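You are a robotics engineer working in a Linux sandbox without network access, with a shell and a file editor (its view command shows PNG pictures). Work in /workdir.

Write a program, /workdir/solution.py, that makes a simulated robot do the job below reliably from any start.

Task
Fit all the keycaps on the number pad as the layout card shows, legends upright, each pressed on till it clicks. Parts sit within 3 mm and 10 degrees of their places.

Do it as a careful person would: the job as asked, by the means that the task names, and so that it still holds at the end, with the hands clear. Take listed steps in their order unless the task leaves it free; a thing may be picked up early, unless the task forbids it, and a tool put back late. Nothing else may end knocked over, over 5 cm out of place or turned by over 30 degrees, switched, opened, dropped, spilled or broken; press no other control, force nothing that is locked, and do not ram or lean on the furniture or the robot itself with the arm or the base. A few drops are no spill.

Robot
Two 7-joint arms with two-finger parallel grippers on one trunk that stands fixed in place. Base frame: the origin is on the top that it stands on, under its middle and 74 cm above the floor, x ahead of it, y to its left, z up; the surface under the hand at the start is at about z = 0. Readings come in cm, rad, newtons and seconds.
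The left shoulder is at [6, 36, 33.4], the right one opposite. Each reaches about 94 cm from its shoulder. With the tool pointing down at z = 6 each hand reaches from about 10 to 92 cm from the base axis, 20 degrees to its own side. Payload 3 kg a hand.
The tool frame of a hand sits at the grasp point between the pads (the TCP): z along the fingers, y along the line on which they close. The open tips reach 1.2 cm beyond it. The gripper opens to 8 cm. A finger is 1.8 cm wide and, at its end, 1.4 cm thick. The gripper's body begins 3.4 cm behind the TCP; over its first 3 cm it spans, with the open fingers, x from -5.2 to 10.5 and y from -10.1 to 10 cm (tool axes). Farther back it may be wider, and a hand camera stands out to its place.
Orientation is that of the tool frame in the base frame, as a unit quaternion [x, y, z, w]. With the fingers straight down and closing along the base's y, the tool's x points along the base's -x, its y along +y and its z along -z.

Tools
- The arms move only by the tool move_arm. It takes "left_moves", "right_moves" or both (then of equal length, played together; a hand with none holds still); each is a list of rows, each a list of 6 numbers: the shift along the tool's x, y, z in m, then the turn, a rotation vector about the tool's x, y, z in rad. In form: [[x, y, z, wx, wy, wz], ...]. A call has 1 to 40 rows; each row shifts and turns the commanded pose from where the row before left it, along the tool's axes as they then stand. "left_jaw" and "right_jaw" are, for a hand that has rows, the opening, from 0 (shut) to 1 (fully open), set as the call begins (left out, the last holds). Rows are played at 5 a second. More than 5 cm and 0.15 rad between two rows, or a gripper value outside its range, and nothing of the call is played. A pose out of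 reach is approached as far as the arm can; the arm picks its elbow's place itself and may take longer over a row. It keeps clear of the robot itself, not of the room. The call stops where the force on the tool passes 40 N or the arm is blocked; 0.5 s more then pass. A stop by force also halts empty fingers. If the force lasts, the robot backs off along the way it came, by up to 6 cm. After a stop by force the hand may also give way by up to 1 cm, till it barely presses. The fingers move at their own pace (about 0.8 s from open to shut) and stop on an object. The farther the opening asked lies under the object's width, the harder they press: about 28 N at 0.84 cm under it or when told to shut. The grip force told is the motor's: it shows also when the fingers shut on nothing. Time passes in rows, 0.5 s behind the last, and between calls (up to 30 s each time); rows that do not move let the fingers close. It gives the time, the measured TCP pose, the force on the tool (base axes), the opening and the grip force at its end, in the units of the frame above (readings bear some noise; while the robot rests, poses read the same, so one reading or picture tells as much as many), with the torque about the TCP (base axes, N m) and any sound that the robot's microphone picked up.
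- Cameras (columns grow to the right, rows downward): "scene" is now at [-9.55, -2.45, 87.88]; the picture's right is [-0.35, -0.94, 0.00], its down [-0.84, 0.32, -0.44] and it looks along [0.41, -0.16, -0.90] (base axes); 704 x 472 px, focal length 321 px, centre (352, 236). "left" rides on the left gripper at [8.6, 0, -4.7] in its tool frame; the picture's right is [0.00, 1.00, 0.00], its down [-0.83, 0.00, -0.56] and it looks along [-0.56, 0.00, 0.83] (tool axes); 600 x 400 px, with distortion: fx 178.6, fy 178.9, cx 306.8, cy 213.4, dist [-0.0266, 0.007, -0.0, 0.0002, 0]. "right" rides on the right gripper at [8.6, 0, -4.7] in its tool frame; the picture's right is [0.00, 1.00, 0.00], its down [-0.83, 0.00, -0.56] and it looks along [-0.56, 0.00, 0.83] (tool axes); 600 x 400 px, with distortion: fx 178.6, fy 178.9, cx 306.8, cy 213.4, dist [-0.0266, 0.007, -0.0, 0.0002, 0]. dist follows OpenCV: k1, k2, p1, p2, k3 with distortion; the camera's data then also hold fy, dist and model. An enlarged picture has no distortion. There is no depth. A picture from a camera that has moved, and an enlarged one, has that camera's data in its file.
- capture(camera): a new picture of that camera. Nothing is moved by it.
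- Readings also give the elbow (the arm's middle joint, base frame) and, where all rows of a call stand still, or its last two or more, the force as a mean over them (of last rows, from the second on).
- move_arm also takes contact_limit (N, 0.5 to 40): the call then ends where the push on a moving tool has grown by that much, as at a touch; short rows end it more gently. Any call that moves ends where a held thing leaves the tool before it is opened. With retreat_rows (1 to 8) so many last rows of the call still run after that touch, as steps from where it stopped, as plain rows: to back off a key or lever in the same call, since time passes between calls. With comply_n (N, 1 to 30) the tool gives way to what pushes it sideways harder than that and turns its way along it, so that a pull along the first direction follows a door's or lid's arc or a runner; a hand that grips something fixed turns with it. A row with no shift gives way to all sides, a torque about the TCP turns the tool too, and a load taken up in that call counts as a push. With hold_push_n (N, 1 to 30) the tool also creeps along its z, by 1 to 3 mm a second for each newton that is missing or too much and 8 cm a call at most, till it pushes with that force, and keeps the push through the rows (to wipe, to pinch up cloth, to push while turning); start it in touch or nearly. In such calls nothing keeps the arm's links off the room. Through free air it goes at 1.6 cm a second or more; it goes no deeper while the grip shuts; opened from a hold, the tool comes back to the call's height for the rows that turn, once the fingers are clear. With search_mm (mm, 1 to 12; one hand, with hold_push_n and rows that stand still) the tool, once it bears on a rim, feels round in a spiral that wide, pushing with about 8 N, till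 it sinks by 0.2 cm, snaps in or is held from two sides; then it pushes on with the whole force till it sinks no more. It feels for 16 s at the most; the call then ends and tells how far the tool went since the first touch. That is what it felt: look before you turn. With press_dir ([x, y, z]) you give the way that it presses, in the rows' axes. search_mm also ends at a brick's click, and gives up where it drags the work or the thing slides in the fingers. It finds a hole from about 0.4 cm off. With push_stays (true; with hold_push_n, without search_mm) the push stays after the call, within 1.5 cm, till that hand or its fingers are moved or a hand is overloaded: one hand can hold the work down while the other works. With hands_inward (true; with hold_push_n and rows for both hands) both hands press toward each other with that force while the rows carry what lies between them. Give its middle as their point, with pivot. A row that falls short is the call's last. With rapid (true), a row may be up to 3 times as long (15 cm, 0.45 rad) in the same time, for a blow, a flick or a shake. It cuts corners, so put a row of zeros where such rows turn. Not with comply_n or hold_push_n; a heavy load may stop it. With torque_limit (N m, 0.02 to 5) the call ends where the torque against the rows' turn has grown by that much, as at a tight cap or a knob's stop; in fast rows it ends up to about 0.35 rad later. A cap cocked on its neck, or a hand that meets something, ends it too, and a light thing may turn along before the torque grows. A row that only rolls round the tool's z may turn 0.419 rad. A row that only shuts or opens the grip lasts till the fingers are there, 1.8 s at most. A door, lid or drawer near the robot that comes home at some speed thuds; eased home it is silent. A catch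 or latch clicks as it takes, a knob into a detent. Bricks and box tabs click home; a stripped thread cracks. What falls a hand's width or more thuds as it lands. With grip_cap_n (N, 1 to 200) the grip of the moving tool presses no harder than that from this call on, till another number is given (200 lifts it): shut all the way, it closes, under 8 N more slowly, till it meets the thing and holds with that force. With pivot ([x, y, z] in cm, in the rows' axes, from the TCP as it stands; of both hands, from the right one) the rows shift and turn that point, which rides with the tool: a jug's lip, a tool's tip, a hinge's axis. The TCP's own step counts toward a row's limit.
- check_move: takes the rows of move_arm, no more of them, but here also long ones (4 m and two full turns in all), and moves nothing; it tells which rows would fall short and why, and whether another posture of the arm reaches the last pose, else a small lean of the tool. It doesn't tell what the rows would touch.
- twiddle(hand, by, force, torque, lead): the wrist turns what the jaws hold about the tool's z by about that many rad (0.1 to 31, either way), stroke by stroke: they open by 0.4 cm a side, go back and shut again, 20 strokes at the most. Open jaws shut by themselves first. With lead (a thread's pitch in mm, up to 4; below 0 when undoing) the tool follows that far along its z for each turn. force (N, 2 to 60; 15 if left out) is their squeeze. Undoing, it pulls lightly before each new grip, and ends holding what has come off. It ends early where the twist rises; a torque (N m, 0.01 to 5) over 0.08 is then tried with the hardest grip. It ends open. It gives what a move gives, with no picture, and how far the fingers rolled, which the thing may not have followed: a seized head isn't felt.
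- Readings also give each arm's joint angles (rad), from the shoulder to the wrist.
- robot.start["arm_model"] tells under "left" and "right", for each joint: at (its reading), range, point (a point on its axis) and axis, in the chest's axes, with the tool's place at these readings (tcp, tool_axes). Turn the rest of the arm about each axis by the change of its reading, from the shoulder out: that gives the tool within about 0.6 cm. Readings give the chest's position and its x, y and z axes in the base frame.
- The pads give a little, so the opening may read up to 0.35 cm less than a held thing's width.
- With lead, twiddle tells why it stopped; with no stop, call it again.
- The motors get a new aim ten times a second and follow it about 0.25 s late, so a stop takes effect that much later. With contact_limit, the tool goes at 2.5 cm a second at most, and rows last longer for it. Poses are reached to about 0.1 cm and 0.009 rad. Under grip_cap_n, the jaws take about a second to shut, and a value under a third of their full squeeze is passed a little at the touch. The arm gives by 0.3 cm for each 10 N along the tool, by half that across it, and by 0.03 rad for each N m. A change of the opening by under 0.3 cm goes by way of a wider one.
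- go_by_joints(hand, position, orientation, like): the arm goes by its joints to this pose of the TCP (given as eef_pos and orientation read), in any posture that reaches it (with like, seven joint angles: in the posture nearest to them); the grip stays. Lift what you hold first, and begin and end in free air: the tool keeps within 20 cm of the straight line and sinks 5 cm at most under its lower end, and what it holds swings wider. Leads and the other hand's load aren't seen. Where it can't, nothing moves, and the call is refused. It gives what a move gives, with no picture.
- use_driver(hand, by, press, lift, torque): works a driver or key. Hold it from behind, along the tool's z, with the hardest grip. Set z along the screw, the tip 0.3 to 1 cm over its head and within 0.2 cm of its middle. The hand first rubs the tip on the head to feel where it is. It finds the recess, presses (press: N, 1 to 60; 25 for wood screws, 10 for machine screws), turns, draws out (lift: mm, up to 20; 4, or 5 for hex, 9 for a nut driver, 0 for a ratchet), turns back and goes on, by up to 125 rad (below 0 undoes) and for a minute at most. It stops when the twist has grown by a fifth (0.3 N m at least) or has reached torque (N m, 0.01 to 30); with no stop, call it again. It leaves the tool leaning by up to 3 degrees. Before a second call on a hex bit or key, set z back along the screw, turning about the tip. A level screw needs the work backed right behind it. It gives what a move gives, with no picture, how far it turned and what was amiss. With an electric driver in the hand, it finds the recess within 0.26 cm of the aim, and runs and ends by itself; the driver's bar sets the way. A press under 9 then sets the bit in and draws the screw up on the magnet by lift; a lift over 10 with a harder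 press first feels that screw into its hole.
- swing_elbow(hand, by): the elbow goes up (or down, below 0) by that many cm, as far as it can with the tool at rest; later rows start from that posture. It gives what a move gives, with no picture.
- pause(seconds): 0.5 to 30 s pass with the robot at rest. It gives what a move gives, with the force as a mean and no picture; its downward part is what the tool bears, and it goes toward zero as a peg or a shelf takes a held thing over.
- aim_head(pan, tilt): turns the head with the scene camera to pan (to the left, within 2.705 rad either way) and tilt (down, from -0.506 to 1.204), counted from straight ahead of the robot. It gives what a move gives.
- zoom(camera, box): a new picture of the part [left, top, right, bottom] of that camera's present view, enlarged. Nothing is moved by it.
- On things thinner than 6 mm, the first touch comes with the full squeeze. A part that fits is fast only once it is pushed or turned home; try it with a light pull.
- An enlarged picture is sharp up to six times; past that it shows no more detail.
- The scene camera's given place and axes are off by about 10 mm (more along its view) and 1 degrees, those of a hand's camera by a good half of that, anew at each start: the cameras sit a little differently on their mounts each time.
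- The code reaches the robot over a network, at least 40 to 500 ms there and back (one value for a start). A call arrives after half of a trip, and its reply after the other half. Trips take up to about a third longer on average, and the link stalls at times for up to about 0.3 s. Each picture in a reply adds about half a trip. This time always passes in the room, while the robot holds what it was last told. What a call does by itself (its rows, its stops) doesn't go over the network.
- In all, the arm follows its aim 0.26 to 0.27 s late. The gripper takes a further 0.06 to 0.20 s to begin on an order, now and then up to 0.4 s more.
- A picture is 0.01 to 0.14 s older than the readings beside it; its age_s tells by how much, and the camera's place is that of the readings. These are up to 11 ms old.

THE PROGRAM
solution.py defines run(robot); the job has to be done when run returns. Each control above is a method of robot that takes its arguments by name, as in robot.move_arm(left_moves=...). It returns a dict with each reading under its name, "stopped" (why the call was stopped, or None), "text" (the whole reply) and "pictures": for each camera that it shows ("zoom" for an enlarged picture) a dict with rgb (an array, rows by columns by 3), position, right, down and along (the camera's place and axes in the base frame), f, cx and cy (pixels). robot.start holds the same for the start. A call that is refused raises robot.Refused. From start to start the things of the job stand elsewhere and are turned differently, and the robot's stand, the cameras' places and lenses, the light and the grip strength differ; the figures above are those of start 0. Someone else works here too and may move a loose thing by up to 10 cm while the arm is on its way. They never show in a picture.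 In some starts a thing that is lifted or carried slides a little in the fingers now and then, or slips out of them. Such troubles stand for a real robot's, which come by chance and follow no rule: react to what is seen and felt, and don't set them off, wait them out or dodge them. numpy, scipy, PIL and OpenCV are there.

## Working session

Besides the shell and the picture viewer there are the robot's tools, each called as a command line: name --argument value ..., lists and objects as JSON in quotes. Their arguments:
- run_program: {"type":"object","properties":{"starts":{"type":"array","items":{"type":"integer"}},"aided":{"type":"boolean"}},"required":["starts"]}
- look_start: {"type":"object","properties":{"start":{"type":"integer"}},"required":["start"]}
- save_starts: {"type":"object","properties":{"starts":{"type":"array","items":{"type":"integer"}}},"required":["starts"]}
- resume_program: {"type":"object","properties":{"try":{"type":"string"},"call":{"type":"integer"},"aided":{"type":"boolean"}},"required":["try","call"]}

Start 0 reads:
t: 0.0
left_eef_pos: [56.81, -2.72, 30.37]
left_orientation: [0.0, 1.0, 0.0, 0.0]
left_wrist_force: [0.2, -0.2, -0.6]
left_moment: [0.04, 0.01, 0.01]
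left_opening: 7.97
left_gripper_force: 0.2
left_joint angles: [0.585, 0.298, 0.075, 1.747, -0.024, 1.098, 0.667]
left_elbow: [19.75, 25.87, 61.09]
right_eef_pos: [34.13, -49.9, 24.17]
right_orientation: [0.0, 1.0, 0.0, 0.0]
right_wrist_force: [-0.5, 0.2, -0.1]
right_moment: [-0.03, 0.04, 0.02]
right_opening: 7.99
right_gripper_force: 0.1
right_joint angles: [-0.045, -0.682, -0.466, 2.899, -0.368, 0.904, -0.182]
right_elbow: [-8.26, -38.95, 62.37]
chest position: [-0.0, -0.01, 33.39]
chest axes: [[1.0, 0.0, 0.0], [0.0, 1.0, 0.0], [0.0, 0.0, 1.0]]
head pan, tilt: [-0.363, 1.112]
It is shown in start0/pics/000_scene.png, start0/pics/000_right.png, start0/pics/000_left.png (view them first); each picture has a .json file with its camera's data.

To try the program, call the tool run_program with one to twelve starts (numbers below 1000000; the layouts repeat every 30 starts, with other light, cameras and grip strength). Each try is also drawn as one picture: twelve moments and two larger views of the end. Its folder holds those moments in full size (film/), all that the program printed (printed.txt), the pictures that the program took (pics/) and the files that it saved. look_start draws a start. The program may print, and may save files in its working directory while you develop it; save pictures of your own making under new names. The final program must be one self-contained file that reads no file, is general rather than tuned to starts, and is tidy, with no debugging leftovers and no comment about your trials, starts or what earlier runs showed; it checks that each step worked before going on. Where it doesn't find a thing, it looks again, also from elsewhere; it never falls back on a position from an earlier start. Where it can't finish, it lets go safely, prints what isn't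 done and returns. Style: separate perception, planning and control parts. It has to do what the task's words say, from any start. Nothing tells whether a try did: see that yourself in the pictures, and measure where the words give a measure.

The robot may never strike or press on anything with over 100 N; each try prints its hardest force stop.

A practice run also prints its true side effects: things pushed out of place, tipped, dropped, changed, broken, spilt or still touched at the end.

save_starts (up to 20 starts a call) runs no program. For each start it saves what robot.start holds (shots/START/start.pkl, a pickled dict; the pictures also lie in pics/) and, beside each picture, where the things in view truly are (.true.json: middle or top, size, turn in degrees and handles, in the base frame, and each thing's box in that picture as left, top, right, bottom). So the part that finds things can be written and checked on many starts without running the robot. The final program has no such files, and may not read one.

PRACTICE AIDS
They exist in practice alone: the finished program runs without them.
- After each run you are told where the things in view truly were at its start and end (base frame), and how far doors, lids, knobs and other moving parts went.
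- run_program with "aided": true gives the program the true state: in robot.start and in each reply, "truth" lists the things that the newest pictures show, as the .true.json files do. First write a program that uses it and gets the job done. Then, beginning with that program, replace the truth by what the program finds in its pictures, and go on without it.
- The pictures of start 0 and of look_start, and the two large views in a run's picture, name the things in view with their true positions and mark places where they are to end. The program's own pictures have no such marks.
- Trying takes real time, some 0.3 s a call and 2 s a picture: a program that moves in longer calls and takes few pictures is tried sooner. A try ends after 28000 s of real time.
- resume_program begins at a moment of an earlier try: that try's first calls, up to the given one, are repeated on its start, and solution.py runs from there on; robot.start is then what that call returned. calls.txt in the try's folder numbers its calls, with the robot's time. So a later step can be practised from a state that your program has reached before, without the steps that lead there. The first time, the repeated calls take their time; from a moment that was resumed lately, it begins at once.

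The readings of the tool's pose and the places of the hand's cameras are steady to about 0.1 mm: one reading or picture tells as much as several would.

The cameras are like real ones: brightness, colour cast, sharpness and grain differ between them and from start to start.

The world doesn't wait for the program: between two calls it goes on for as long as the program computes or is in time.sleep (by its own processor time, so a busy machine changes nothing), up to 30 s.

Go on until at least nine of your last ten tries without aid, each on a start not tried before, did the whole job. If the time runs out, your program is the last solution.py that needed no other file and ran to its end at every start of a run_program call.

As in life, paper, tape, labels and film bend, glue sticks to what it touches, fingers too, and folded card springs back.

```bash
cd /workdir; ls -laR . | head -50; cat start0/pics/*.json; nproc; free -g; python3 -c "import cv2, scipy, numpy; print(cv2.__version__, scipy.__version__, numpy.__version__)"
```

```text
.:
total 16
drwxr-xr-x  4 agent agent 4096 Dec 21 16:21 .
drwxr-xr-x 22 root  root  4096 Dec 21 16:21 ..
drwxr-xr-x  2 agent agent 4096 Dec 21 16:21 pics
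drwxr-xr-x  3 agent agent 4096 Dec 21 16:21 start0

./pics:
total 8
drwxr-xr-x 2 agent agent 4096 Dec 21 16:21 .
drwxr-xr-x 4 agent agent 4096 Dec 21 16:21 ..

./start0:
total 12
drwxr-xr-x 3 agent agent 4096 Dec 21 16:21 .
drwxr-xr-x 4 agent agent 4096 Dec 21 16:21 ..
drwxr-xr-x 2 agent agent 4096 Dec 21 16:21 pics

./start0/pics:
total 1020
drwxr-xr-x 2 agent agent   4096 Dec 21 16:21 .
drwxr-xr-x 3 agent agent   4096 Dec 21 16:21 ..
-rw-r--r-- 1 agent agent    267 Jan  1  1970 000_left.json
-rw-r--r-- 1 agent agent 290310 Jan  1  1970 000_left.png
-rw-r--r-- 1 agent agent    268 Jan  1  1970 000_right.json
-rw-r--r-- 1 agent agent 273505 Jan  1  1970 000_right.png
-rw-r--r-- 1 agent agent    196 Jan  1  1970 000_scene.json
-rw-r--r-- 1 agent agent 455719 Jan  1  1970 000_scene.png
{"position": [48.18, -2.74, 35.16], "right": [-0.0015, 1.0, 0.0008], "down": [0.8268, 0.0007, 0.5625], "along": [0.5625, 0.0015, -0.8268], "f": 178.6, "cx": 306.8, "cy": 213.4, "fy": 178.9, "dist": [-0.0266, 0.007, -0.0, 0.0002, 0], "model": "radial", "age_s": 0.035}{"position": [25.67, -49.92, 28.91], "right": [-0.0011, 1.0, 0.0009], "down": [0.8267, 0.0004, 0.5627], "along": [0.5627, 0.0013, -0.8267], "f": 178.6, "cx": 306.8, "cy": 213.4, "fy": 178.9, "dist": [-0.0266, 0.007, -0.0, 0.0002, 0], "model": "radial", "age_s": 0.045}{"position": [-9.55, -2.45, 87.88], "right": [-0.3544, -0.9351, 0.0], "down": [-0.8385, 0.3179, -0.4425], "along": [0.4138, -0.1569, -0.8968], "f": 320.7, "cx": 352.0, "cy": 236.0, "age_s": 0.032}2
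               total        used        free      shared  buff/cache   available
Mem:               3           0           3           0           0           3
Swap:              0           0           0
4.12.0 1.16.1 2.3.5
```

View /workdir/start0/pics/000_scene.png

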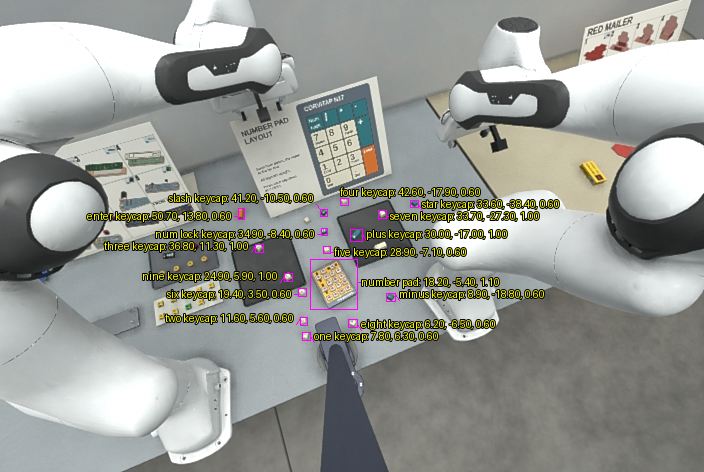

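View /workdir/start0/pics/000_left.png

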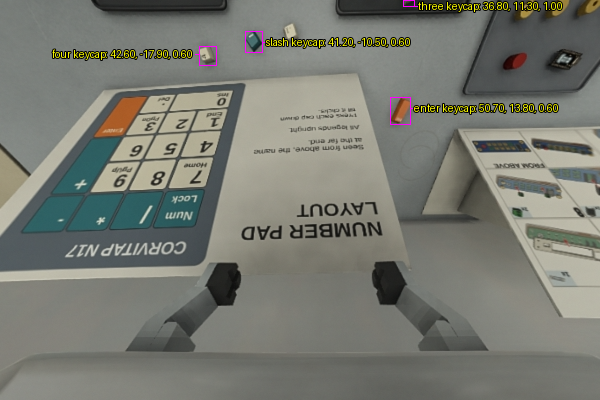

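View /workdir/start0/pics/000_right.png

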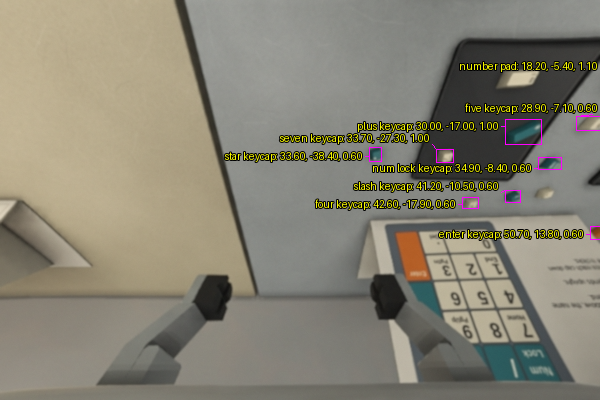

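save_starts --starts '[0,1,2,3,4,5,6,7,8,9,10,11,12,13,14,15,16,17,18,19]'

```text
shots/0: start.pkl, pics/000_scene.true.json, pics/000_right.true.json, pics/000_left.true.json
shots/1: start.pkl, pics/000_scene.true.json, pics/000_right.true.json, pics/000_left.true.json
shots/2: start.pkl, pics/000_scene.true.json, pics/000_right.true.json, pics/000_left.true.json
shots/3: start.pkl, pics/000_scene.true.json, pics/000_right.true.json, pics/000_left.true.json
shots/4: start.pkl, pics/000_scene.true.json, pics/000_right.true.json, pics/000_left.true.json
shots/5: start.pkl, pics/000_scene.true.json, pics/000_right.true.json, pics/000_left.true.json
shots/6: start.pkl, pics/000_scene.true.json, pics/000_right.true.json, pics/000_left.true.json
shots/7: start.pkl, pics/000_scene.true.json, pics/000_right.true.json, pics/000_left.true.json
shots/8: start.pkl, pics/000_scene.true.json, pics/000_right.true.json, pics/000_left.true.json
shots/9: start.pkl, pics/000_scene.true.json, pics/000_right.true.json, pics/000_left.true.json
shots/10: start.pkl, pics/000_scene.true.json, pics/000_right.true.json, pics/000_left.true.json
shots/11: start.pkl, pics/000_scene.true.json, pics/000_right.true.json, pics/000_left.true.json
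shots/12: start.pkl, pics/000_scene.true.json, pics/000_right.true.json, pics/000_left.true.json
shots/13: start.pkl, pics/000_scene.true.json, pics/000_right.true.json, pics/000_left.true.json
shots/14: start.pkl, pics/000_scene.true.json, pics/000_right.true.json, pics/000_left.true.json
shots/15: start.pkl, pics/000_scene.true.json, pics/000_right.true.json, pics/000_left.true.json
shots/16: start.pkl, pics/000_scene.true.json, pics/000_right.true.json, pics/000_left.true.json
shots/17: start.pkl, pics/000_scene.true.json, pics/000_right.true.json, pics/000_left.true.json
shots/18: start.pkl, pics/000_scene.true.json, pics/000_right.true.json, pics/000_left.true.json
shots/19: start.pkl, pics/000_scene.true.json, pics/000_right.true.json, pics/000_left.true.json
```

look_start --start 1

```text
t: 0.0
left_eef_pos: [55.03, 27.74, 23.98]
left_orientation: [0.0, 1.0, 0.0, 0.0]
left_wrist_force: [0.8, -0.5, 0.4]
left_moment: [0.01, -0.01, -0.02]
left_opening: 8.0
left_gripper_force: 0.1
left_joint angles: [0.084, -0.026, 0.082, 2.358, 0.003, 0.81, 0.164]
left_elbow: [13.26, 34.79, 65.38]
right_eef_pos: [55.11, -18.87, 34.84]
right_orientation: [0.0, 1.0, 0.0, 0.0]
right_wrist_force: [0.3, -0.1, -1.6]
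right_moment: [0.01, 0.01, -0.01]
right_opening: 8.02
right_gripper_force: 0.0
right_joint angles: [0.232, -0.094, 0.101, 2.136, 0.01, 1.1, 0.328]
right_elbow: [10.79, -33.85, 65.52]
chest position: [-0.01, -0.02, 33.39]
chest axes: [[1.0, -0.0002, 0.0], [0.0002, 1.0, 0.0], [0.0, 0.0, 1.0]]
head pan, tilt: [0.138, 1.166]
pictures: runs/002_start1/pics/000_scene.png, runs/002_start1/pics/000_right.png, runs/002_start1/pics/000_left.png
```

```bash
cd /workdir; ls -R shots/0 runs; cat shots/0/pics/000_scene.true.json; echo; python3 -c "
import pickle
d=pickle.load(open('shots/0/start.pkl','rb'))
for k,v in d.items():
    if k=='pictures':
        for c,p in v.items(): print(c,{a:(b if a!='rgb' else b.shape) for a,b in p.items()})
    else: print(k,repr(v))
"
```

```text
runs:
002_start1

runs/002_start1:
pics

runs/002_start1/pics:
000_left.json
000_left.png
000_right.json
000_right.png
000_scene.json
000_scene.png

shots/0:
pics
start.pkl

shots/0/pics:
000_left.json
000_left.png
000_left.true.json
000_right.json
000_right.png
000_right.true.json
000_scene.json
000_scene.png
000_scene.true.json
{"time_s": 0.0, "things": [{"name": "number pad", "centre": [18.2, -5.4, 1.1], "size": [9.0, 11.7, 2.2], "yaw": 97.0, "tilt": 0, "foot_top_z": [0.0, 2.3], "box": [310, 259, 357, 309]}, {"name": "num lock keycap", "centre": [34.9, -8.4, 0.6], "size": [1.8, 1.8, 1.2], "yaw": 173.0, "tilt": 0, "foot_top_z": [0.0, 1.2], "box": [321, 228, 327, 235]}, {"name": "slash keycap", "centre": [41.2, -10.5, 0.6], "size": [1.8, 1.8, 1.2], "yaw": 34.0, "tilt": 0, "foot_top_z": [0.0, 1.2], "box": [320, 209, 327, 216]}, {"name": "star keycap", "centre": [33.6, -38.4, 0.6], "size": [1.8, 1.8, 1.2], "yaw": -164.0, "tilt": 0, "foot_top_z": [0.0, 1.2], "box": [410, 200, 418, 207]}, {"name": "minus keycap",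 "centre": [8.9, -18.8, 0.6], "size": [1.8, 1.8, 1.2], "yaw": -54.0, "tilt": 0, "foot_top_z": [0.0, 1.2], "box": [386, 293, 395, 301]}, {"name": "seven keycap", "centre": [33.7, -27.3, 1.0], "size": [1.8, 1.8, 1.2], "yaw": -173.0, "tilt": 0, "foot_top_z": [0.4, 1.6], "box": [378, 210, 386, 218]}, {"name": "eight keycap", "centre": [6.2, -6.5, 0.6], "size": [1.8, 1.8, 1.2], "yaw": -139.0, "tilt": 0, "foot_top_z": [0.0, 1.2], "box": [348, 319, 357, 327]}, {"name": "nine keycap", "centre": [24.9, 5.9, 1.0], "size": [1.8, 1.8, 1.2], "yaw": -77.0, "tilt": 0, "foot_top_z": [0.4, 1.6], "box": [284, 273, 292, 281]}, {"name": "plus keycap", "centre": [30.0, -17.0, 1.0], "size": [1.8, 3.7, 1.2], "yaw": 32.0, "tilt": 0, "foot_top_z": [0.4, 1.6], "box": [350, 229, 362, 241]}, {"name": "four keycap", "centre": [42.6, -17.9, 0.6], "size": [1.8, 1.8, 1.2], "yaw": -168.0, "tilt": 0, "foot_top_z": [0.0, 1.2], "box": [340, 198, 348, 205]}, {"name": "five keycap", "centre": [28.9, -7.1, 0.6], "size": [1.8, 1.8, 1.2], "yaw": -94.0, "tilt": 0, "foot_top_z": [0.0, 1.2], "box": [323, 246, 330, 253]}, {"name": "six keycap", "centre": [19.4, 3.5, 0.6], "size": [1.8, 1.8, 1.2], "yaw": 23.0, "tilt": 0, "foot_top_z": [0.0, 1.2], "box": [298, 288, 306, 296]}, {"name": "one keycap", "centre": [7.8, 6.3, 0.6], "size": [1.8, 1.8, 1.2], "yaw": 149.0, "tilt": 0, "foot_top_z": [0.0, 1.2], "box": [302, 332, 310, 340]}, {"name": "two keycap", "centre": [11.6, 5.6, 0.6], "size": [1.8, 1.8, 1.2], "yaw": -12.0, "tilt": 0, "foot_top_z": [0.0, 1.2], "box": [300, 317, 307, 325]}, {"name": "three keycap", "centre": [36.8, 11.3, 1.0], "size": [1.8, 1.8, 1.2], "yaw": 23.0, "tilt": 0, "foot_top_z": [0.4, 1.6], "box": [255, 244, 263, 252]}, {"name": "enter keycap", "centre": [50.7, 13.8, 0.6], "size": [1.8, 3.7, 1.2],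 "yaw": -107.0, "tilt": 0, "foot_top_z": [0.0, 1.2], "box": [238, 208, 244, 219]}]}
stopped None
text 't: 0.0\nleft_eef_pos: [56.81, -2.72, 30.37]\nleft_orientation: [0.0, 1.0, 0.0, 0.0]\nleft_wrist_force: [0.2, -0.2, -0.6]\nleft_moment: [0.04, 0.01, 0.01]\nleft_opening: 7.97\nleft_gripper_force: 0.2\nleft_joint angles: [0.585, 0.298, 0.075, 1.747, -0.024, 1.098, 0.667]\nleft_elbow: [19.75, 25.87, 61.09]\nright_eef_pos: [34.13, -49.9, 24.17]\nright_orientation: [0.0, 1.0, 0.0, 0.0]\nright_wrist_force: [-0.5, 0.2, -0.1]\nright_moment: [-0.03, 0.04, 0.02]\nright_opening: 7.99\nright_gripper_force: 0.1\nright_joint angles: [-0.045, -0.682, -0.466, 2.899, -0.368, 0.904, -0.182]\nright_elbow: [-8.26, -38.95, 62.37]\nchest position: [-0.0, -0.01, 33.39]\nchest axes: [[1.0, 0.0, 0.0], [0.0, 1.0, 0.0], [0.0, 0.0, 1.0]]\nhead pan, tilt: [-0.363, 1.112]'
t 0.0
left_eef_pos [56.81, -2.72, 30.37]
left_orientation [0.0, 1.0, 0.0, 0.0]
left_wrist_force [0.2, -0.2, -0.6]
left_moment [0.04, 0.01, 0.01]
left_opening 7.97
left_gripper_force 0.2
left_joint angles [0.585, 0.298, 0.075, 1.747, -0.024, 1.098, 0.667]
left_elbow [19.75, 25.87, 61.09]
right_eef_pos [34.13, -49.9, 24.17]
right_orientation [0.0, 1.0, 0.0, 0.0]
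right_wrist_force [-0.5, 0.2, -0.1]
right_moment [-0.03, 0.04, 0.02]
right_opening 7.99
right_gripper_force 0.1
right_joint angles [-0.045, -0.682, -0.466, 2.899, -0.368, 0.904, -0.182]
right_elbow [-8.26, -38.95, 62.37]
chest position [-0.0, -0.01, 33.39]
chest axes [[1.0, 0.0, 0.0], [0.0, 1.0, 0.0], [0.0, 0.0, 1.0]]
head pan, tilt [-0.363, 1.112]
scene {'position': array([-9.55, -2.45, 87.88]), 'right': array([-0.3544, -0.9351,  0.    ]), 'down': array([-0.8385,  0.3179, -0.4425]), 'along': array([ 0.4138, -0.1569, -0.8968]), 'f': 320.7, 'cx': 352.0, 'cy': 236.0, 'age_s': 0.032, 'rgb': (472, 704, 3)}
right {'position': array([ 25.67, -49.92,  28.91]), 'right': array([-1.1e-03,  1.0e+00,  9.0e-04]), 'down': array([8.267e-01, 4.000e-04, 5.627e-01]), 'along': array([ 0.5627,  0.0013, -0.8267]), 'f': 178.6, 'cx': 306.8, 'cy': 213.4, 'fy': 178.9, 'dist': array([-0.0266,  0.007 , -0.    ,  0.0002,  0.    ]), 'model': 'radial', 'age_s': 0.045, 'rgb': (400, 600, 3)}
left {'position': array([48.18, -2.74, 35.16]), 'right': array([-1.5e-03,  1.0e+00,  8.0e-04]), 'down': array([8.268e-01, 7.000e-04, 5.625e-01]), 'along': array([ 0.5625,  0.0015, -0.8268]), 'f': 178.6, 'cx': 306.8, 'cy': 213.4, 'fy': 178.9, 'dist': array([-0.0266,  0.007 , -0.    ,  0.0002,  0.    ]), 'model': 'radial', 'age_s': 0.035, 'rgb': (400, 600, 3)}
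arm_model {'left': {'at': [0.58451, 0.29775, 0.07453, 1.74655, -0.02461, 1.09816, 0.66706], 'range': [[-2.86234, 2.86234], [-1.72788, 1.72788], [-2.86234, 2.86234], [0.10472, 3.03687], [-2.86234, 2.86234], [-0.57596, 3.12414], [-3.64774, 2.07694]], 'point': [[6.0, 36.0, 0.0], [6.0, 36.0, 0.0], [13.73, 30.89, 30.21], [19.95, 26.03, 27.8], [49.89, 2.72, 17.67], [49.89, 2.72, 17.67], [56.8, -2.73, 6.97]], 'axis': [[0.0, 0.0, -1.0], [0.5518, 0.834, 0.0], [-0.2446, 0.1618, -0.956], [0.6097, 0.7924, -0.0219], [-0.6996, 0.5508, 0.4552], [0.6187, 0.7857, 0.0001], [-0.0001, 0.0, 1.0]], 'slides': [False, False, False, False, False, False, False], 'tcp': [56.8, -2.73, -3.03], 'tool_axes': [[-1.0, -0.0001, -0.0001], [-0.0001, 1.0, 0.0], [0.0001, 0.0, -1.0]]}, 'right': {'at': [-0.04451, -0.6819, -0.4653, 2.89917, -0.36809, 0.90391, -0.18186], 'range': [[-2.86234, 2.86234], [-1.72788, 1.72788], [-2.86234, 2.86234], [0.10472, 3.03687], [-2.86234, 2.86234], [-0.57596, 3.12414], [-3.64774, 2.07694]], 'point': [[6.0, -36.0, 0.0], [6.0, -36.0, 0.0], [-13.9, -35.11, 24.54], [-8.34, -39.07, 29.18], [25.48, -48.31, 11.48], [25.48, -48.31, 11.48], [34.13, -49.9, 0.78]], 'axis': [[0.0, 0.0, 1.0], [0.0445, 0.999, 0.0], [-0.6297, 0.0281, 0.7764], [0.3878, 0.8773, 0.2828], [0.7728, -0.1423, -0.6184], [0.181, 0.9835, 0.0], [0.0001, 0.0, -1.0]], 'slides': [False, False, False, False, False, False, False], 'tcp': [34.13, -49.9, -9.22], 'tool_axes': [[-1.0, 0.0002, -0.0001], [0.0002, 1.0, 0.0], [0.0001, 0.0, -1.0]]}}
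```

View /workdir/runs/002_start1/pics/000_scene.png

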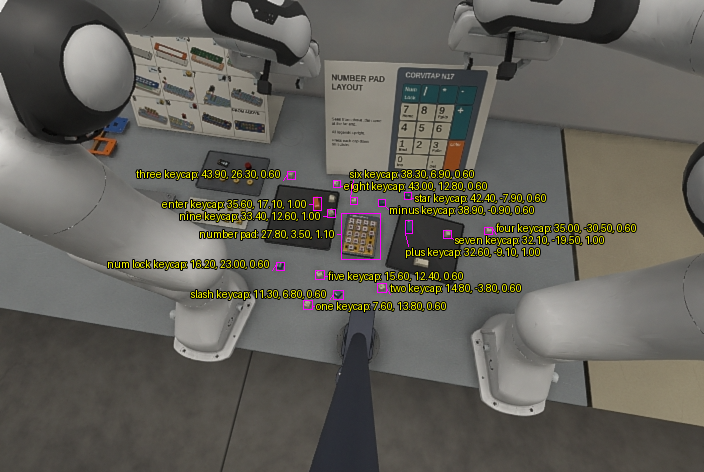

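save_starts --starts '[20,21,22,23,24,25,26,27,28,29]'

```text
shots/20: start.pkl, pics/000_scene.true.json, pics/000_right.true.json, pics/000_left.true.json
shots/21: start.pkl, pics/000_scene.true.json, pics/000_right.true.json, pics/000_left.true.json
shots/22: start.pkl, pics/000_scene.true.json, pics/000_right.true.json, pics/000_left.true.json
shots/23: start.pkl, pics/000_scene.true.json, pics/000_right.true.json, pics/000_left.true.json
shots/24: start.pkl, pics/000_scene.true.json, pics/000_right.true.json, pics/000_left.true.json
shots/25: start.pkl, pics/000_scene.true.json, pics/000_right.true.json, pics/000_left.true.json
shots/26: start.pkl, pics/000_scene.true.json, pics/000_right.true.json, pics/000_left.true.json
shots/27: start.pkl, pics/000_scene.true.json, pics/000_right.true.json, pics/000_left.true.json
shots/28: start.pkl, pics/000_scene.true.json, pics/000_right.true.json, pics/000_left.true.json
shots/29: start.pkl, pics/000_scene.true.json, pics/000_right.true.json, pics/000_left.true.json
```

```bash
cd /workdir; python3 -c "
import json,pickle
for s in range(20):
    allt={}
    for c in ['scene','left','right']:
        for t in json.load(open(f'shots/{s}/pics/000_{c}.true.json'))['things']:
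            allt[t['name']]=t
    d=pickle.load(open(f'shots/{s}/start.pkl','rb'))
    print(s,len(allt),d['left_eef_pos'],d['right_eef_pos'],d['head pan, tilt'],d['pictures']['scene']['position'],d['pictures']['scene']['f'],d['pictures']['left']['f'],d['pictures']['right']['f'],d['chest position'])
    print('   ',[(n.replace(' keycap',''),t['centre'],t['yaw'],t['tilt']) for n,t in allt.items()])
"
```

```text
0 16 [56.81, -2.72, 30.37] [34.13, -49.9, 24.17] [-0.363, 1.112] [-9.55 -2.45 87.88] 320.7 178.6 178.6 [-0.0, -0.01, 33.39]
    [('number pad', [18.2, -5.4, 1.1], 97.0, 0), ('num lock', [34.9, -8.4, 0.6], 173.0, 0), ('slash', [41.2, -10.5, 0.6], 34.0, 0), ('star', [33.6, -38.4, 0.6], -164.0, 0), ('minus', [8.9, -18.8, 0.6], -54.0, 0), ('seven', [33.7, -27.3, 1.0], -173.0, 0), ('eight', [6.2, -6.5, 0.6], -139.0, 0), ('nine', [24.9, 5.9, 1.0], -77.0, 0), ('plus', [30.0, -17.0, 1.0], 32.0, 0), ('four', [42.6, -17.9, 0.6], -168.0, 0), ('five', [28.9, -7.1, 0.6], -94.0, 0), ('six', [19.4, 3.5, 0.6], 23.0, 0), ('one', [7.8, 6.3, 0.6], 149.0, 0), ('two', [11.6, 5.6, 0.6], -12.0, 0), ('three', [36.8, 11.3, 1.0], 23.0, 0), ('enter', [50.7, 13.8, 0.6], -107.0, 0)]
1 16 [55.03, 27.74, 23.98] [55.11, -18.87, 34.84] [0.138, 1.166] [-9.63  0.88 87.52] 348.5 178.6 178.6 [-0.01, -0.02, 33.39]
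    [('number pad', [27.8, 3.5, 1.1], -90.0, 0), ('num lock', [16.2, 23.0, 0.6], 180.0, 0), ('slash', [11.3, 6.8, 0.6], -29.0, 0), ('star', [42.4, -7.9, 0.6], 83.0, 0), ('minus', [38.9, -0.9, 0.6], 103.0, 0), ('seven', [32.1, -19.5, 1.0], 179.0, 0), ('eight', [43.0, 12.8, 0.6], 95.0, 0), ('nine', [33.4, 12.6, 1.0], -59.0, 0), ('plus', [32.6, -9.1, 1.0], -85.0, 0), ('four', [35.0, -30.5, 0.6], -173.0, 0), ('five', [15.6, 12.4, 0.6], -148.0, 0), ('six', [38.3, 6.9, 0.6], -85.0, 0), ('one', [7.6, 13.8, 0.6], -14.0, 0), ('two', [14.8, -3.8, 0.6], -56.0, 0), ('three', [43.9, 26.3, 0.6], 169.0, 0), ('enter', [35.6, 17.1, 1.0], 110.0, 0)]
2 16 [51.25, 15.71, 27.58] [47.35, -20.57, 31.62] [-0.017, 1.159] [-9.5  -0.11 87.57] 355.1 178.6 178.6 [-0.01, -0.0, 33.4]
    [('number pad', [27.8, 3.5, 1.1], -90.0, 0), ('num lock', [32.6, 26.8, 1.0], -146.0, 0), ('slash', [29.4, 12.1, 0.6], -71.0, 0), ('star', [17.8, 5.5, 0.6], 116.0, 0), ('minus', [44.2, -28.0, 0.6], 104.0, 0), ('seven', [34.6, -18.4, 1.0], -173.0, 0), ('eight', [11.6, 15.2, 0.6], -35.0, 0), ('nine', [41.0, 9.2, 0.6], 139.0, 0), ('plus', [29.5, -9.6, 1.0], -96.0, 0), ('four', [41.8, -6.2, 0.6], 135.0, 0), ('five', [24.7, 28.0, 1.0], 32.0, 0), ('six', [18.0, 0.6, 0.6], 92.0, 0), ('one', [44.3, 28.2, 0.6], 116.0, 0), ('two', [30.8, -20.0, 1.0], 107.0, 0), ('three', [40.6, -1.4, 0.6], -123.0, 0), ('enter', [43.1, 3.6, 0.6], -40.0, 0)]
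3 16 [55.67, 6.25, 26.33] [51.15, -39.72, 32.42] [0.065, 1.133] [-9.29  0.43 87.75] 270.6 178.6 178.6 [-0.0, 0.01, 33.42]
    [('number pad', [27.8, -6.5, 1.1], -90.0, 0), ('num lock', [43.3, 16.7, 0.6], -31.0, 0), ('slash', [15.3, -11.7, 0.6], -159.0, 0), ('star', [17.3, -31.0, 0.6], -57.0, 0), ('minus', [36.8, -11.3, 0.6], -138.0, 0), ('seven', [34.2, -28.4, 1.0], -175.0, 0), ('eight', [44.5, -30.4, 0.6], -11.0, 0), ('nine', [38.0, -6.3, 0.6], 137.0, 0), ('plus', [42.1, -21.0, 0.6], -173.0, 0), ('four', [31.5, -36.9, 0.6], -158.0, 0), ('five', [14.6, 2.3, 0.6], 137.0, 0), ('six', [42.6, -8.5, 0.6], -168.0, 0), ('two', [39.9, -31.1, 0.6], -161.0, 0), ('three', [34.7, 9.1, 1.0], -46.0, 0), ('enter', [28.1, 4.2, 1.0], 12.0, 0), ('zero', [24.2, -23.2, 1.0], -88.0, 0)]
4 16 [55.29, 8.74, 25.97] [48.37, -27.55, 26.83] [0.243, 1.127] [-9.43  1.62 87.78] 362.3 178.6 178.6 [0.01, -0.02, 33.41]
    [('number pad', [27.8, 3.5, 1.1], -90.0, 0), ('num lock', [34.2, 20.9, 1.0], 132.0, 0), ('slash', [16.7, 8.7, 0.6], -61.0, 0), ('star', [8.6, -4.6, 0.6], -140.0, 0), ('minus', [15.0, -25.3, 0.6], 14.0, 0), ('seven', [34.6, -18.4, 1.0], -173.0, 0), ('eight', [13.4, -13.8, 0.6], 106.0, 0), ('nine', [30.5, 31.4, 0.6], -56.0, 0), ('plus', [40.6, -14.0, 0.6], 32.0, 0), ('four', [30.8, -9.6, 1.0], -76.0, 0), ('five', [9.3, 14.9, 0.6], -48.0, 0), ('six', [35.7, 37.5, 0.6], -7.0, 0), ('one', [25.7, 17.9, 1.0], -46.0, 0), ('two', [15.9, 4.1, 0.6], 131.0, 0), ('three', [10.2, 22.1, 0.6], -55.0, 0), ('enter', [40.8, 27.9, 0.6], 135.0, 0)]
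5 16 [48.81, 26.1, 25.73] [51.29, -19.29, 26.65] [-0.131, 1.126] [-9.27 -0.88 87.8 ] 327.7 178.6 178.6 [-0.0, 0.0, 33.39]
    [('number pad', [37.0, 6.6, 1.1], 87.0, 0), ('num lock', [43.2, 28.0, 0.6], -14.0, 0), ('slash', [29.9, 14.9, 0.6], -125.0, 0), ('star', [25.5, -25.7, 0.6], -77.0, 0), ('minus', [36.2, -4.8, 1.0], -100.0, 0), ('seven', [34.6, -13.4, 1.0], -173.0, 0), ('eight', [14.4, -19.6, 0.6], 68.0, 0), ('nine', [16.1, 15.0, 0.6], -178.0, 0), ('plus', [24.7, -1.7, 1.0], -2.0, 0), ('four', [17.2, -15.4, 0.6], -32.0, 0), ('five', [25.2, 12.2, 0.6], -31.0, 0), ('six', [13.3, 26.0, 0.6], -36.0, 0), ('one', [30.2, 26.3, 1.0], -126.0, 0), ('two', [21.4, 6.0, 0.6], 171.0, 0), ('three', [9.2, 14.2, 0.6], 31.0, 0), ('enter', [29.4, 21.8, 1.0], -62.0, 0)]
6 16 [52.26, 43.68, 29.14] [56.64, -14.01, 30.15] [0.49, 1.007] [-9.18  3.63 88.65] 285.7 178.6 178.6 [-0.0, -0.01, 33.39]
    [('number pad', [27.8, 13.5, 1.1], -90.0, 0), ('num lock', [42.9, 12.7, 0.6], -111.0, 0), ('slash', [10.4, 14.9, 0.6], 10.0, 0), ('star', [37.5, 9.8, 0.6], -115.0, 0), ('minus', [7.4, 8.2, 0.6], 91.0, 0), ('seven', [34.6, -8.4, 1.0], -173.0, 0), ('eight', [11.6, 0.9, 0.6], -155.0, 0), ('nine', [38.5, 14.3, 0.6], -25.0, 0), ('plus', [36.3, -15.5, 0.6], -98.0, 0), ('four', [28.7, -10.6, 1.0], -25.0, 0), ('five', [33.9, 36.9, 1.0], -73.0, 0), ('one', [43.0, 22.2, 0.6], -146.0, 0), ('two', [16.7, 4.2, 0.6], 163.0, 0), ('enter', [29.8, 23.8, 1.0], -135.0, 0), ('zero', [24.5, -3.4, 1.0], -87.0, 0), ('dot', [16.9, 12.1, 0.6], -40.0, 0)]
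7 16 [50.5, 15.67, 32.68] [56.82, -26.81, 26.61] [-0.136, 1.194] [-9.86 -0.84 87.35] 352.6 178.6 178.6 [0.0, 0.0, 33.4]
    [('number pad', [23.0, 2.9, 1.1], -95.0, 0), ('num lock', [6.1, 11.6, 0.6], 6.0, 0), ('slash', [35.7, 3.9, 0.6], -154.0, 0), ('star', [25.7, -26.5, 0.6], -153.0, 0), ('minus', [33.6, -0.4, 0.6], 158.0, 0), ('seven', [34.6, -18.4, 1.0], -173.0, 0), ('eight', [31.2, -6.8, 1.0], -141.0, 0), ('nine', [36.5, 25.8, 1.0], 97.0, 0), ('plus', [41.5, -17.6, 0.6], -177.0, 0), ('four', [7.1, -9.0, 0.6], 9.0, 0), ('five', [40.1, -0.5, 0.6], 80.0, 0), ('six', [21.9, 34.2, 0.6], 43.0, 0), ('one', [41.5, 22.9, 0.6], 83.0, 0), ('two', [22.7, -32.1, 0.6], 161.0, 0), ('three', [10.6, 3.2, 0.6], 159.0, 0), ('enter', [44.7, 9.7, 0.6], 165.0, 0)]
8 16 [48.5, 0.9, 27.18] [43.23, -36.73, 30.96] [0.108, 1.138] [-9.37  0.72 87.71] 339.3 178.6 178.6 [0.01, -0.01, 33.39]
    [('number pad', [27.8, -1.5, 1.1], -90.0, 0), ('num lock', [40.9, 2.0, 0.6], -27.0, 0), ('slash', [12.6, -4.6, 0.6], -62.0, 0), ('star', [17.6, -6.4, 0.6], -60.0, 0), ('minus', [15.5, -13.6, 1.0], 10.0, 0), ('seven', [25.2, -25.1, 1.0], -166.0, 0), ('eight', [16.2, 13.8, 0.6], -143.0, 0), ('nine', [13.7, 0.9, 0.6], -34.0, 0), ('plus', [23.7, -17.6, 1.0], -45.0, 0), ('four', [19.5, -21.3, 1.0], -109.0, 0), ('five', [27.8, 17.0, 1.0], 170.0, 0), ('six', [29.5, 27.9, 0.6], -142.0, 0), ('one', [31.1, 12.2, 1.0], 125.0, 0), ('two', [35.9, -10.1, 0.6], 172.0, 0), ('three', [34.2, 16.5, 1.0], 177.0, 0), ('enter', [52.4, 19.0, 0.6], 145.0, 0)]
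9 16 [49.97, 31.83, 32.2] [54.44, -13.02, 27.46] [-0.115, 1.222] [-10.09  -0.68  87.19] 298.5 178.6 178.6 [0.0, 0.01, 33.39]
    [('number pad', [27.8, 3.5, 1.1], -90.0, 0), ('num lock', [37.2, 25.0, 1.0], 177.0, 0), ('slash', [19.5, -1.4, 0.6], -85.0, 0), ('star', [12.0, -25.5, 0.6], 123.0, 0), ('minus', [12.7, -2.0, 0.6], -138.0, 0), ('seven', [34.6, -18.4, 1.0], -173.0, 0), ('eight', [36.5, -14.1, 1.0], -136.0, 0), ('nine', [42.6, 11.5, 0.6], 56.0, 0), ('plus', [7.4, -7.3, 0.6], -138.0, 0), ('four', [16.2, -11.6, 0.6], -63.0, 0), ('five', [37.8, 9.2, 0.6], 66.0, 0), ('six', [23.2, 19.8, 1.0], 39.0, 0), ('one', [28.9, 31.8, 0.6], 166.0, 0), ('two', [44.2, -16.3, 0.6], 12.0, 0), ('three', [3.8, 24.8, 0.6], 99.0, 0), ('enter', [17.0, 5.1, 0.6], 167.0, 0)]
10 16 [46.32, 14.41, 25.55] [56.41, -24.6, 29.92] [0.093, 1.182] [-9.73  0.58 87.43] 329.2 178.6 178.6 [-0.0, 0.01, 33.41]
    [('number pad', [27.8, 3.5, 1.1], -90.0, 0), ('num lock', [45.6, -15.6, 0.6], -43.0, 0), ('slash', [35.7, 23.4, 1.0], 41.0, 0), ('star', [28.6, -18.0, 1.0], 97.0, 0), ('minus', [15.4, 6.4, 0.6], 145.0, 0), ('seven', [34.6, -18.4, 1.0], -173.0, 0), ('eight', [7.3, -7.4, 0.6], 13.0, 0), ('nine', [13.9, 16.0, 0.6], -144.0, 0), ('plus', [42.8, 5.8, 0.6], 71.0, 0), ('four', [31.5, -26.9, 0.6], 177.0, 0), ('five', [42.6, -7.9, 0.6], -149.0, 0), ('six', [33.7, 27.4, 1.0], 147.0, 0), ('one', [14.4, -8.6, 0.6], 54.0, 0), ('two', [28.7, -6.3, 1.0], 123.0, 0), ('three', [43.6, 29.5, 0.6], -2.0, 0), ('enter', [42.6, 12.2, 0.6], -7.0, 0)]
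11 16 [53.29, 15.95, 34.91] [62.79, -28.43, 26.1] [0.349, 1.133] [-9.69  2.3  87.74] 267.6 178.6 178.6 [0.02, -0.01, 33.4]
    [('number pad', [27.8, 8.5, 1.1], -90.0, 0), ('num lock', [40.6, 31.2, 0.6], -3.0, 0), ('slash', [14.2, 14.2, 0.6], 76.0, 0), ('star', [42.3, -4.3, 0.6], -6.0, 0), ('minus', [26.5, -24.3, 0.6], 106.0, 0), ('seven', [34.6, -13.4, 1.0], -173.0, 0), ('eight', [12.4, 7.1, 0.6], -39.0, 0), ('nine', [47.2, 31.1, 0.6], 14.0, 0), ('plus', [41.3, 3.7, 0.6], -58.0, 0), ('two', [36.4, 11.7, 0.6], 68.0, 0), ('enter', [26.7, 31.7, 1.0], -48.0, 0), ('zero', [24.5, -8.4, 1.0], -87.0, 0), ('dot', [9.6, 15.5, 0.6], 102.0, 0), ('layout card', [56.6, 6.1, 13.3], -84.0, 0), ('cap tray', [29.8, 25.5, 0.5], -90.0, 0), ('knurled knob', [44.2, 44.0, 1.2], -90.0, 0)]
12 16 [53.1, 13.96, 29.45] [47.37, -29.8, 28.01] [-0.037, 1.187] [-9.74 -0.23 87.4 ] 267.7 178.6 178.6 [0.01, 0.0, 33.39]
    [('number pad', [27.8, -6.5, 1.1], -90.0, 0), ('num lock', [36.8, -9.7, 0.6], -60.0, 0), ('slash', [42.3, 15.2, 0.6], -7.0, 0), ('star', [35.7, -36.7, 0.6], 76.0, 0), ('minus', [16.8, -0.6, 0.6], 95.0, 0), ('seven', [34.6, -28.4, 1.0], -173.0, 0), ('eight', [30.1, -23.8, 1.0], 93.0, 0), ('nine', [44.7, -1.8, 0.6], 83.0, 0), ('plus', [42.1, -10.4, 0.6], 169.0, 0), ('four', [25.1, -38.5, 0.6], -121.0, 0), ('five', [9.7, 11.9, 0.6], 102.0, 0), ('one', [43.1, 7.7, 0.6], -104.0, 0), ('two', [40.0, -3.7, 0.6], -33.0, 0), ('enter', [13.6, 22.4, 0.6], -94.0, 0), ('zero', [24.5, -23.4, 1.0], -87.0, 0), ('dot', [41.6, 19.4, 0.6], -92.0, 0)]
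13 16 [48.24, 46.76, 34.23] [52.18, 3.51, 24.11] [0.319, 1.134] [-9.63  2.11 87.73] 358.4 178.6 178.6 [0.0, 0.01, 33.41]
    [('number pad', [27.8, 13.5, 1.1], -90.0, 0), ('num lock', [11.4, 24.4, 0.6], 36.0, 0), ('slash', [17.8, 12.5, 0.6], 39.0, 0), ('star', [14.9, 18.6, 0.6], -13.0, 0), ('minus', [14.9, 2.7, 0.6], 178.0, 0), ('seven', [35.5, -10.9, 1.0], -161.0, 0), ('eight', [43.8, 9.8, 0.6], -112.0, 0), ('nine', [32.4, 42.7, 0.6], 83.0, 0), ('plus', [38.5, 18.1, 0.6], -90.0, 0), ('four', [39.6, 11.7, 0.6], -168.0, 0), ('five', [29.6, 29.2, 1.0], -123.0, 0), ('six', [43.9, 36.4, 0.6], 101.0, 0), ('one', [48.4, 40.4, 0.6], -169.0, 0), ('two', [14.0, -12.4, 0.6], -7.0, 0), ('three', [34.0, 35.4, 1.0], -143.0, 0), ('enter', [43.0, 18.2, 0.6], 2.0, 0)]
14 16 [45.95, 34.06, 34.53] [58.86, -16.6, 31.19] [0.208, 1.161] [-9.65  1.33 87.56] 304.9 178.6 178.6 [-0.01, -0.01, 33.4]
    [('number pad', [27.8, 8.5, 1.1], -90.0, 0), ('num lock', [18.2, 7.9, 0.6], 147.0, 0), ('slash', [17.3, 33.9, 0.6], -18.0, 0), ('star', [16.7, -10.6, 0.6], -21.0, 0), ('minus', [12.5, 2.3, 0.6], -154.0, 0), ('seven', [34.6, -13.4, 1.0], -173.0, 0), ('eight', [4.2, 22.0, 0.6], 78.0, 0), ('nine', [45.6, 34.1, 0.6], 55.0, 0), ('plus', [13.9, -2.5, 0.6], 30.0, 0), ('four', [30.2, -23.0, 0.6], -57.0, 0), ('five', [30.8, 18.0, 1.0], -161.0, 0), ('six', [40.3, 7.6, 0.6], 28.0, 0), ('one', [28.1, 21.7, 1.0], 64.0, 0), ('two', [38.0, 12.9, 0.6], -27.0, 0), ('three', [28.2, 37.3, 0.6], 57.0, 0), ('enter', [34.6, 30.2, 1.0], -172.0, 0)]
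15 16 [50.66, 18.37, 30.35] [58.21, -35.29, 28.53] [0.04, 1.159] [-9.5   0.26 87.57] 339.5 178.6 178.6 [0.0, -0.0, 33.4]
    [('number pad', [27.8, 3.5, 1.1], -90.0, 0), ('num lock', [41.6, 16.7, 0.6], 143.0, 0), ('slash', [41.7, 8.0, 0.6], 117.0, 0), ('star', [18.9, -1.2, 0.6], 50.0, 0), ('minus', [18.5, -5.3, 0.6], 87.0, 0), ('seven', [35.6, -18.8, 1.0], -173.0, 0), ('eight', [42.1, -29.7, 0.6], -170.0, 0), ('nine', [24.3, 13.6, 1.0], -135.0, 0), ('plus', [14.9, -19.7, 0.6], -18.0, 0), ('four', [30.2, -24.9, 0.6], 141.0, 0), ('five', [14.3, -3.2, 0.6], -43.0, 0), ('six', [38.5, 3.8, 0.6], 76.0, 0), ('one', [32.2, 20.7, 1.0], 74.0, 0), ('two', [16.9, 8.7, 0.6], -55.0, 0), ('three', [19.1, 21.9, 0.6], 45.0, 0), ('enter', [11.8, 2.9, 0.6], -16.0, 0)]
16 16 [66.66, 1.56, 31.45] [42.98, -34.6, 28.28] [0.005, 1.19] [-9.770e+00  3.000e-02  8.737e+01] 295.6 178.6 178.6 [-0.0, 0.0, 33.38]
    [('number pad', [30.9, 4.9, 1.1], -91.0, 0), ('num lock', [16.1, -10.1, 0.6], -124.0, 0), ('slash', [41.6, -0.9, 0.6], -82.0, 0), ('star', [17.2, 13.7, 0.6], 37.0, 0), ('minus', [26.4, -27.8, 0.6], -37.0, 0), ('seven', [34.6, -18.4, 1.0], -173.0, 0), ('eight', [45.7, -22.5, 0.6], -111.0, 0), ('nine', [40.6, 21.3, 0.6], 154.0, 0), ('plus', [8.3, -15.9, 0.6], 86.0, 0), ('four', [41.1, 4.8, 0.6], -178.0, 0), ('five', [7.1, 20.4, 0.6], 3.0, 0), ('six', [16.7, 7.6, 0.6], 131.0, 0), ('one', [21.3, 1.0, 0.6], -179.0, 0), ('two', [42.5, -29.0, 0.6], 67.0, 0), ('three', [23.9, 19.0, 1.0], 63.0, 0), ('enter', [8.9, 6.3, 0.6], -48.0, 0)]
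17 16 [48.56, 18.67, 24.99] [61.22, -29.39, 29.83] [-0.042, 1.176] [-9.66 -0.27 87.45] 281.5 178.6 178.6 [-0.01, -0.01, 33.4]
    [('number pad', [27.8, 3.5, 1.1], -90.0, 0), ('num lock', [17.8, 35.8, 0.6], 34.0, 0), ('slash', [45.0, 30.2, 0.6], -85.0, 0), ('star', [18.9, -24.5, 0.6], 11.0, 0), ('minus', [38.2, 3.9, 0.6], -136.0, 0), ('seven', [33.4, -17.5, 1.0], -173.0, 0), ('nine', [42.9, 19.1, 0.6], 159.0, 0), ('plus', [15.4, -3.4, 0.6], 14.0, 0), ('six', [13.3, 7.1, 0.6], 58.0, 0), ('one', [40.0, 13.0, 0.6], -169.0, 0), ('two', [42.3, 2.7, 0.6], -13.0, 0), ('three', [36.5, 24.7, 1.0], 77.0, 0), ('enter', [26.3, 18.9, 1.0], -96.0, 0), ('zero', [23.3, -12.6, 1.0], -86.0, 0), ('dot', [33.5, 34.1, 0.6], -9.0, 0), ('layout card', [56.3, 5.9, 13.3], -92.0, 0)]
18 16 [54.08, 14.42, 29.25] [57.29, -40.18, 30.77] [0.159, 1.192] [-9.87  0.99 87.36] 284.7 178.6 178.6 [-0.02, 0.01, 33.41]
    [('number pad', [21.1, 3.3, 1.1], -5.0, 0), ('num lock', [12.6, 11.9, 0.6], 120.0, 0), ('slash', [44.4, -8.2, 0.6], 82.0, 0), ('star', [29.1, -20.9, 1.0], -129.0, 0), ('minus', [37.8, -26.8, 0.6], 173.0, 0), ('seven', [34.6, -18.4, 1.0], -173.0, 0), ('eight', [37.5, 1.7, 0.6], -105.0, 0), ('nine', [34.7, 30.7, 0.6], -78.0, 0), ('plus', [15.1, -13.7, 0.6], -48.0, 0), ('four', [43.6, -19.1, 0.6], -106.0, 0), ('five', [40.9, 12.5, 0.6], 48.0, 0), ('six', [30.3, 31.2, 0.6], 73.0, 0), ('one', [16.4, 21.7, 0.6], -152.0, 0), ('two', [19.8, -25.9, 0.6], 86.0, 0), ('three', [33.2, 5.3, 0.6], 55.0, 0), ('enter', [23.8, 21.7, 1.0], 94.0, 0)]
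19 16 [60.25, 4.18, 30.23] [51.54, -43.11, 25.17] [0.051, 1.075] [-8.81  0.37 88.14] 335.7 178.6 178.6 [-0.01, 0.01, 33.4]
    [('number pad', [20.1, -7.3, 1.1], -106.0, 0), ('num lock', [14.6, 3.7, 0.6], -150.0, 0), ('slash', [40.8, 16.0, 0.6], -17.0, 0), ('star', [35.1, -5.6, 0.6], 60.0, 0), ('minus', [38.6, -10.0, 0.6], -81.0, 0), ('seven', [34.6, -28.4, 1.0], -173.0, 0), ('eight', [45.0, -28.6, 0.6], 109.0, 0), ('plus', [28.9, -23.2, 1.0], -20.0, 0), ('four', [42.3, -22.9, 0.6], -177.0, 0), ('five', [26.9, 12.6, 1.0], -82.0, 0), ('six', [10.0, 22.4, 0.6], -84.0, 0), ('one', [22.3, 15.2, 1.0], 111.0, 0), ('two', [13.9, -17.8, 0.6], -44.0, 0), ('three', [20.3, 23.5, 0.6], 108.0, 0), ('enter', [40.4, -4.9, 0.6], -164.0, 0), ('zero', [24.5, -23.4, 1.0], -87.0, 0)]
```

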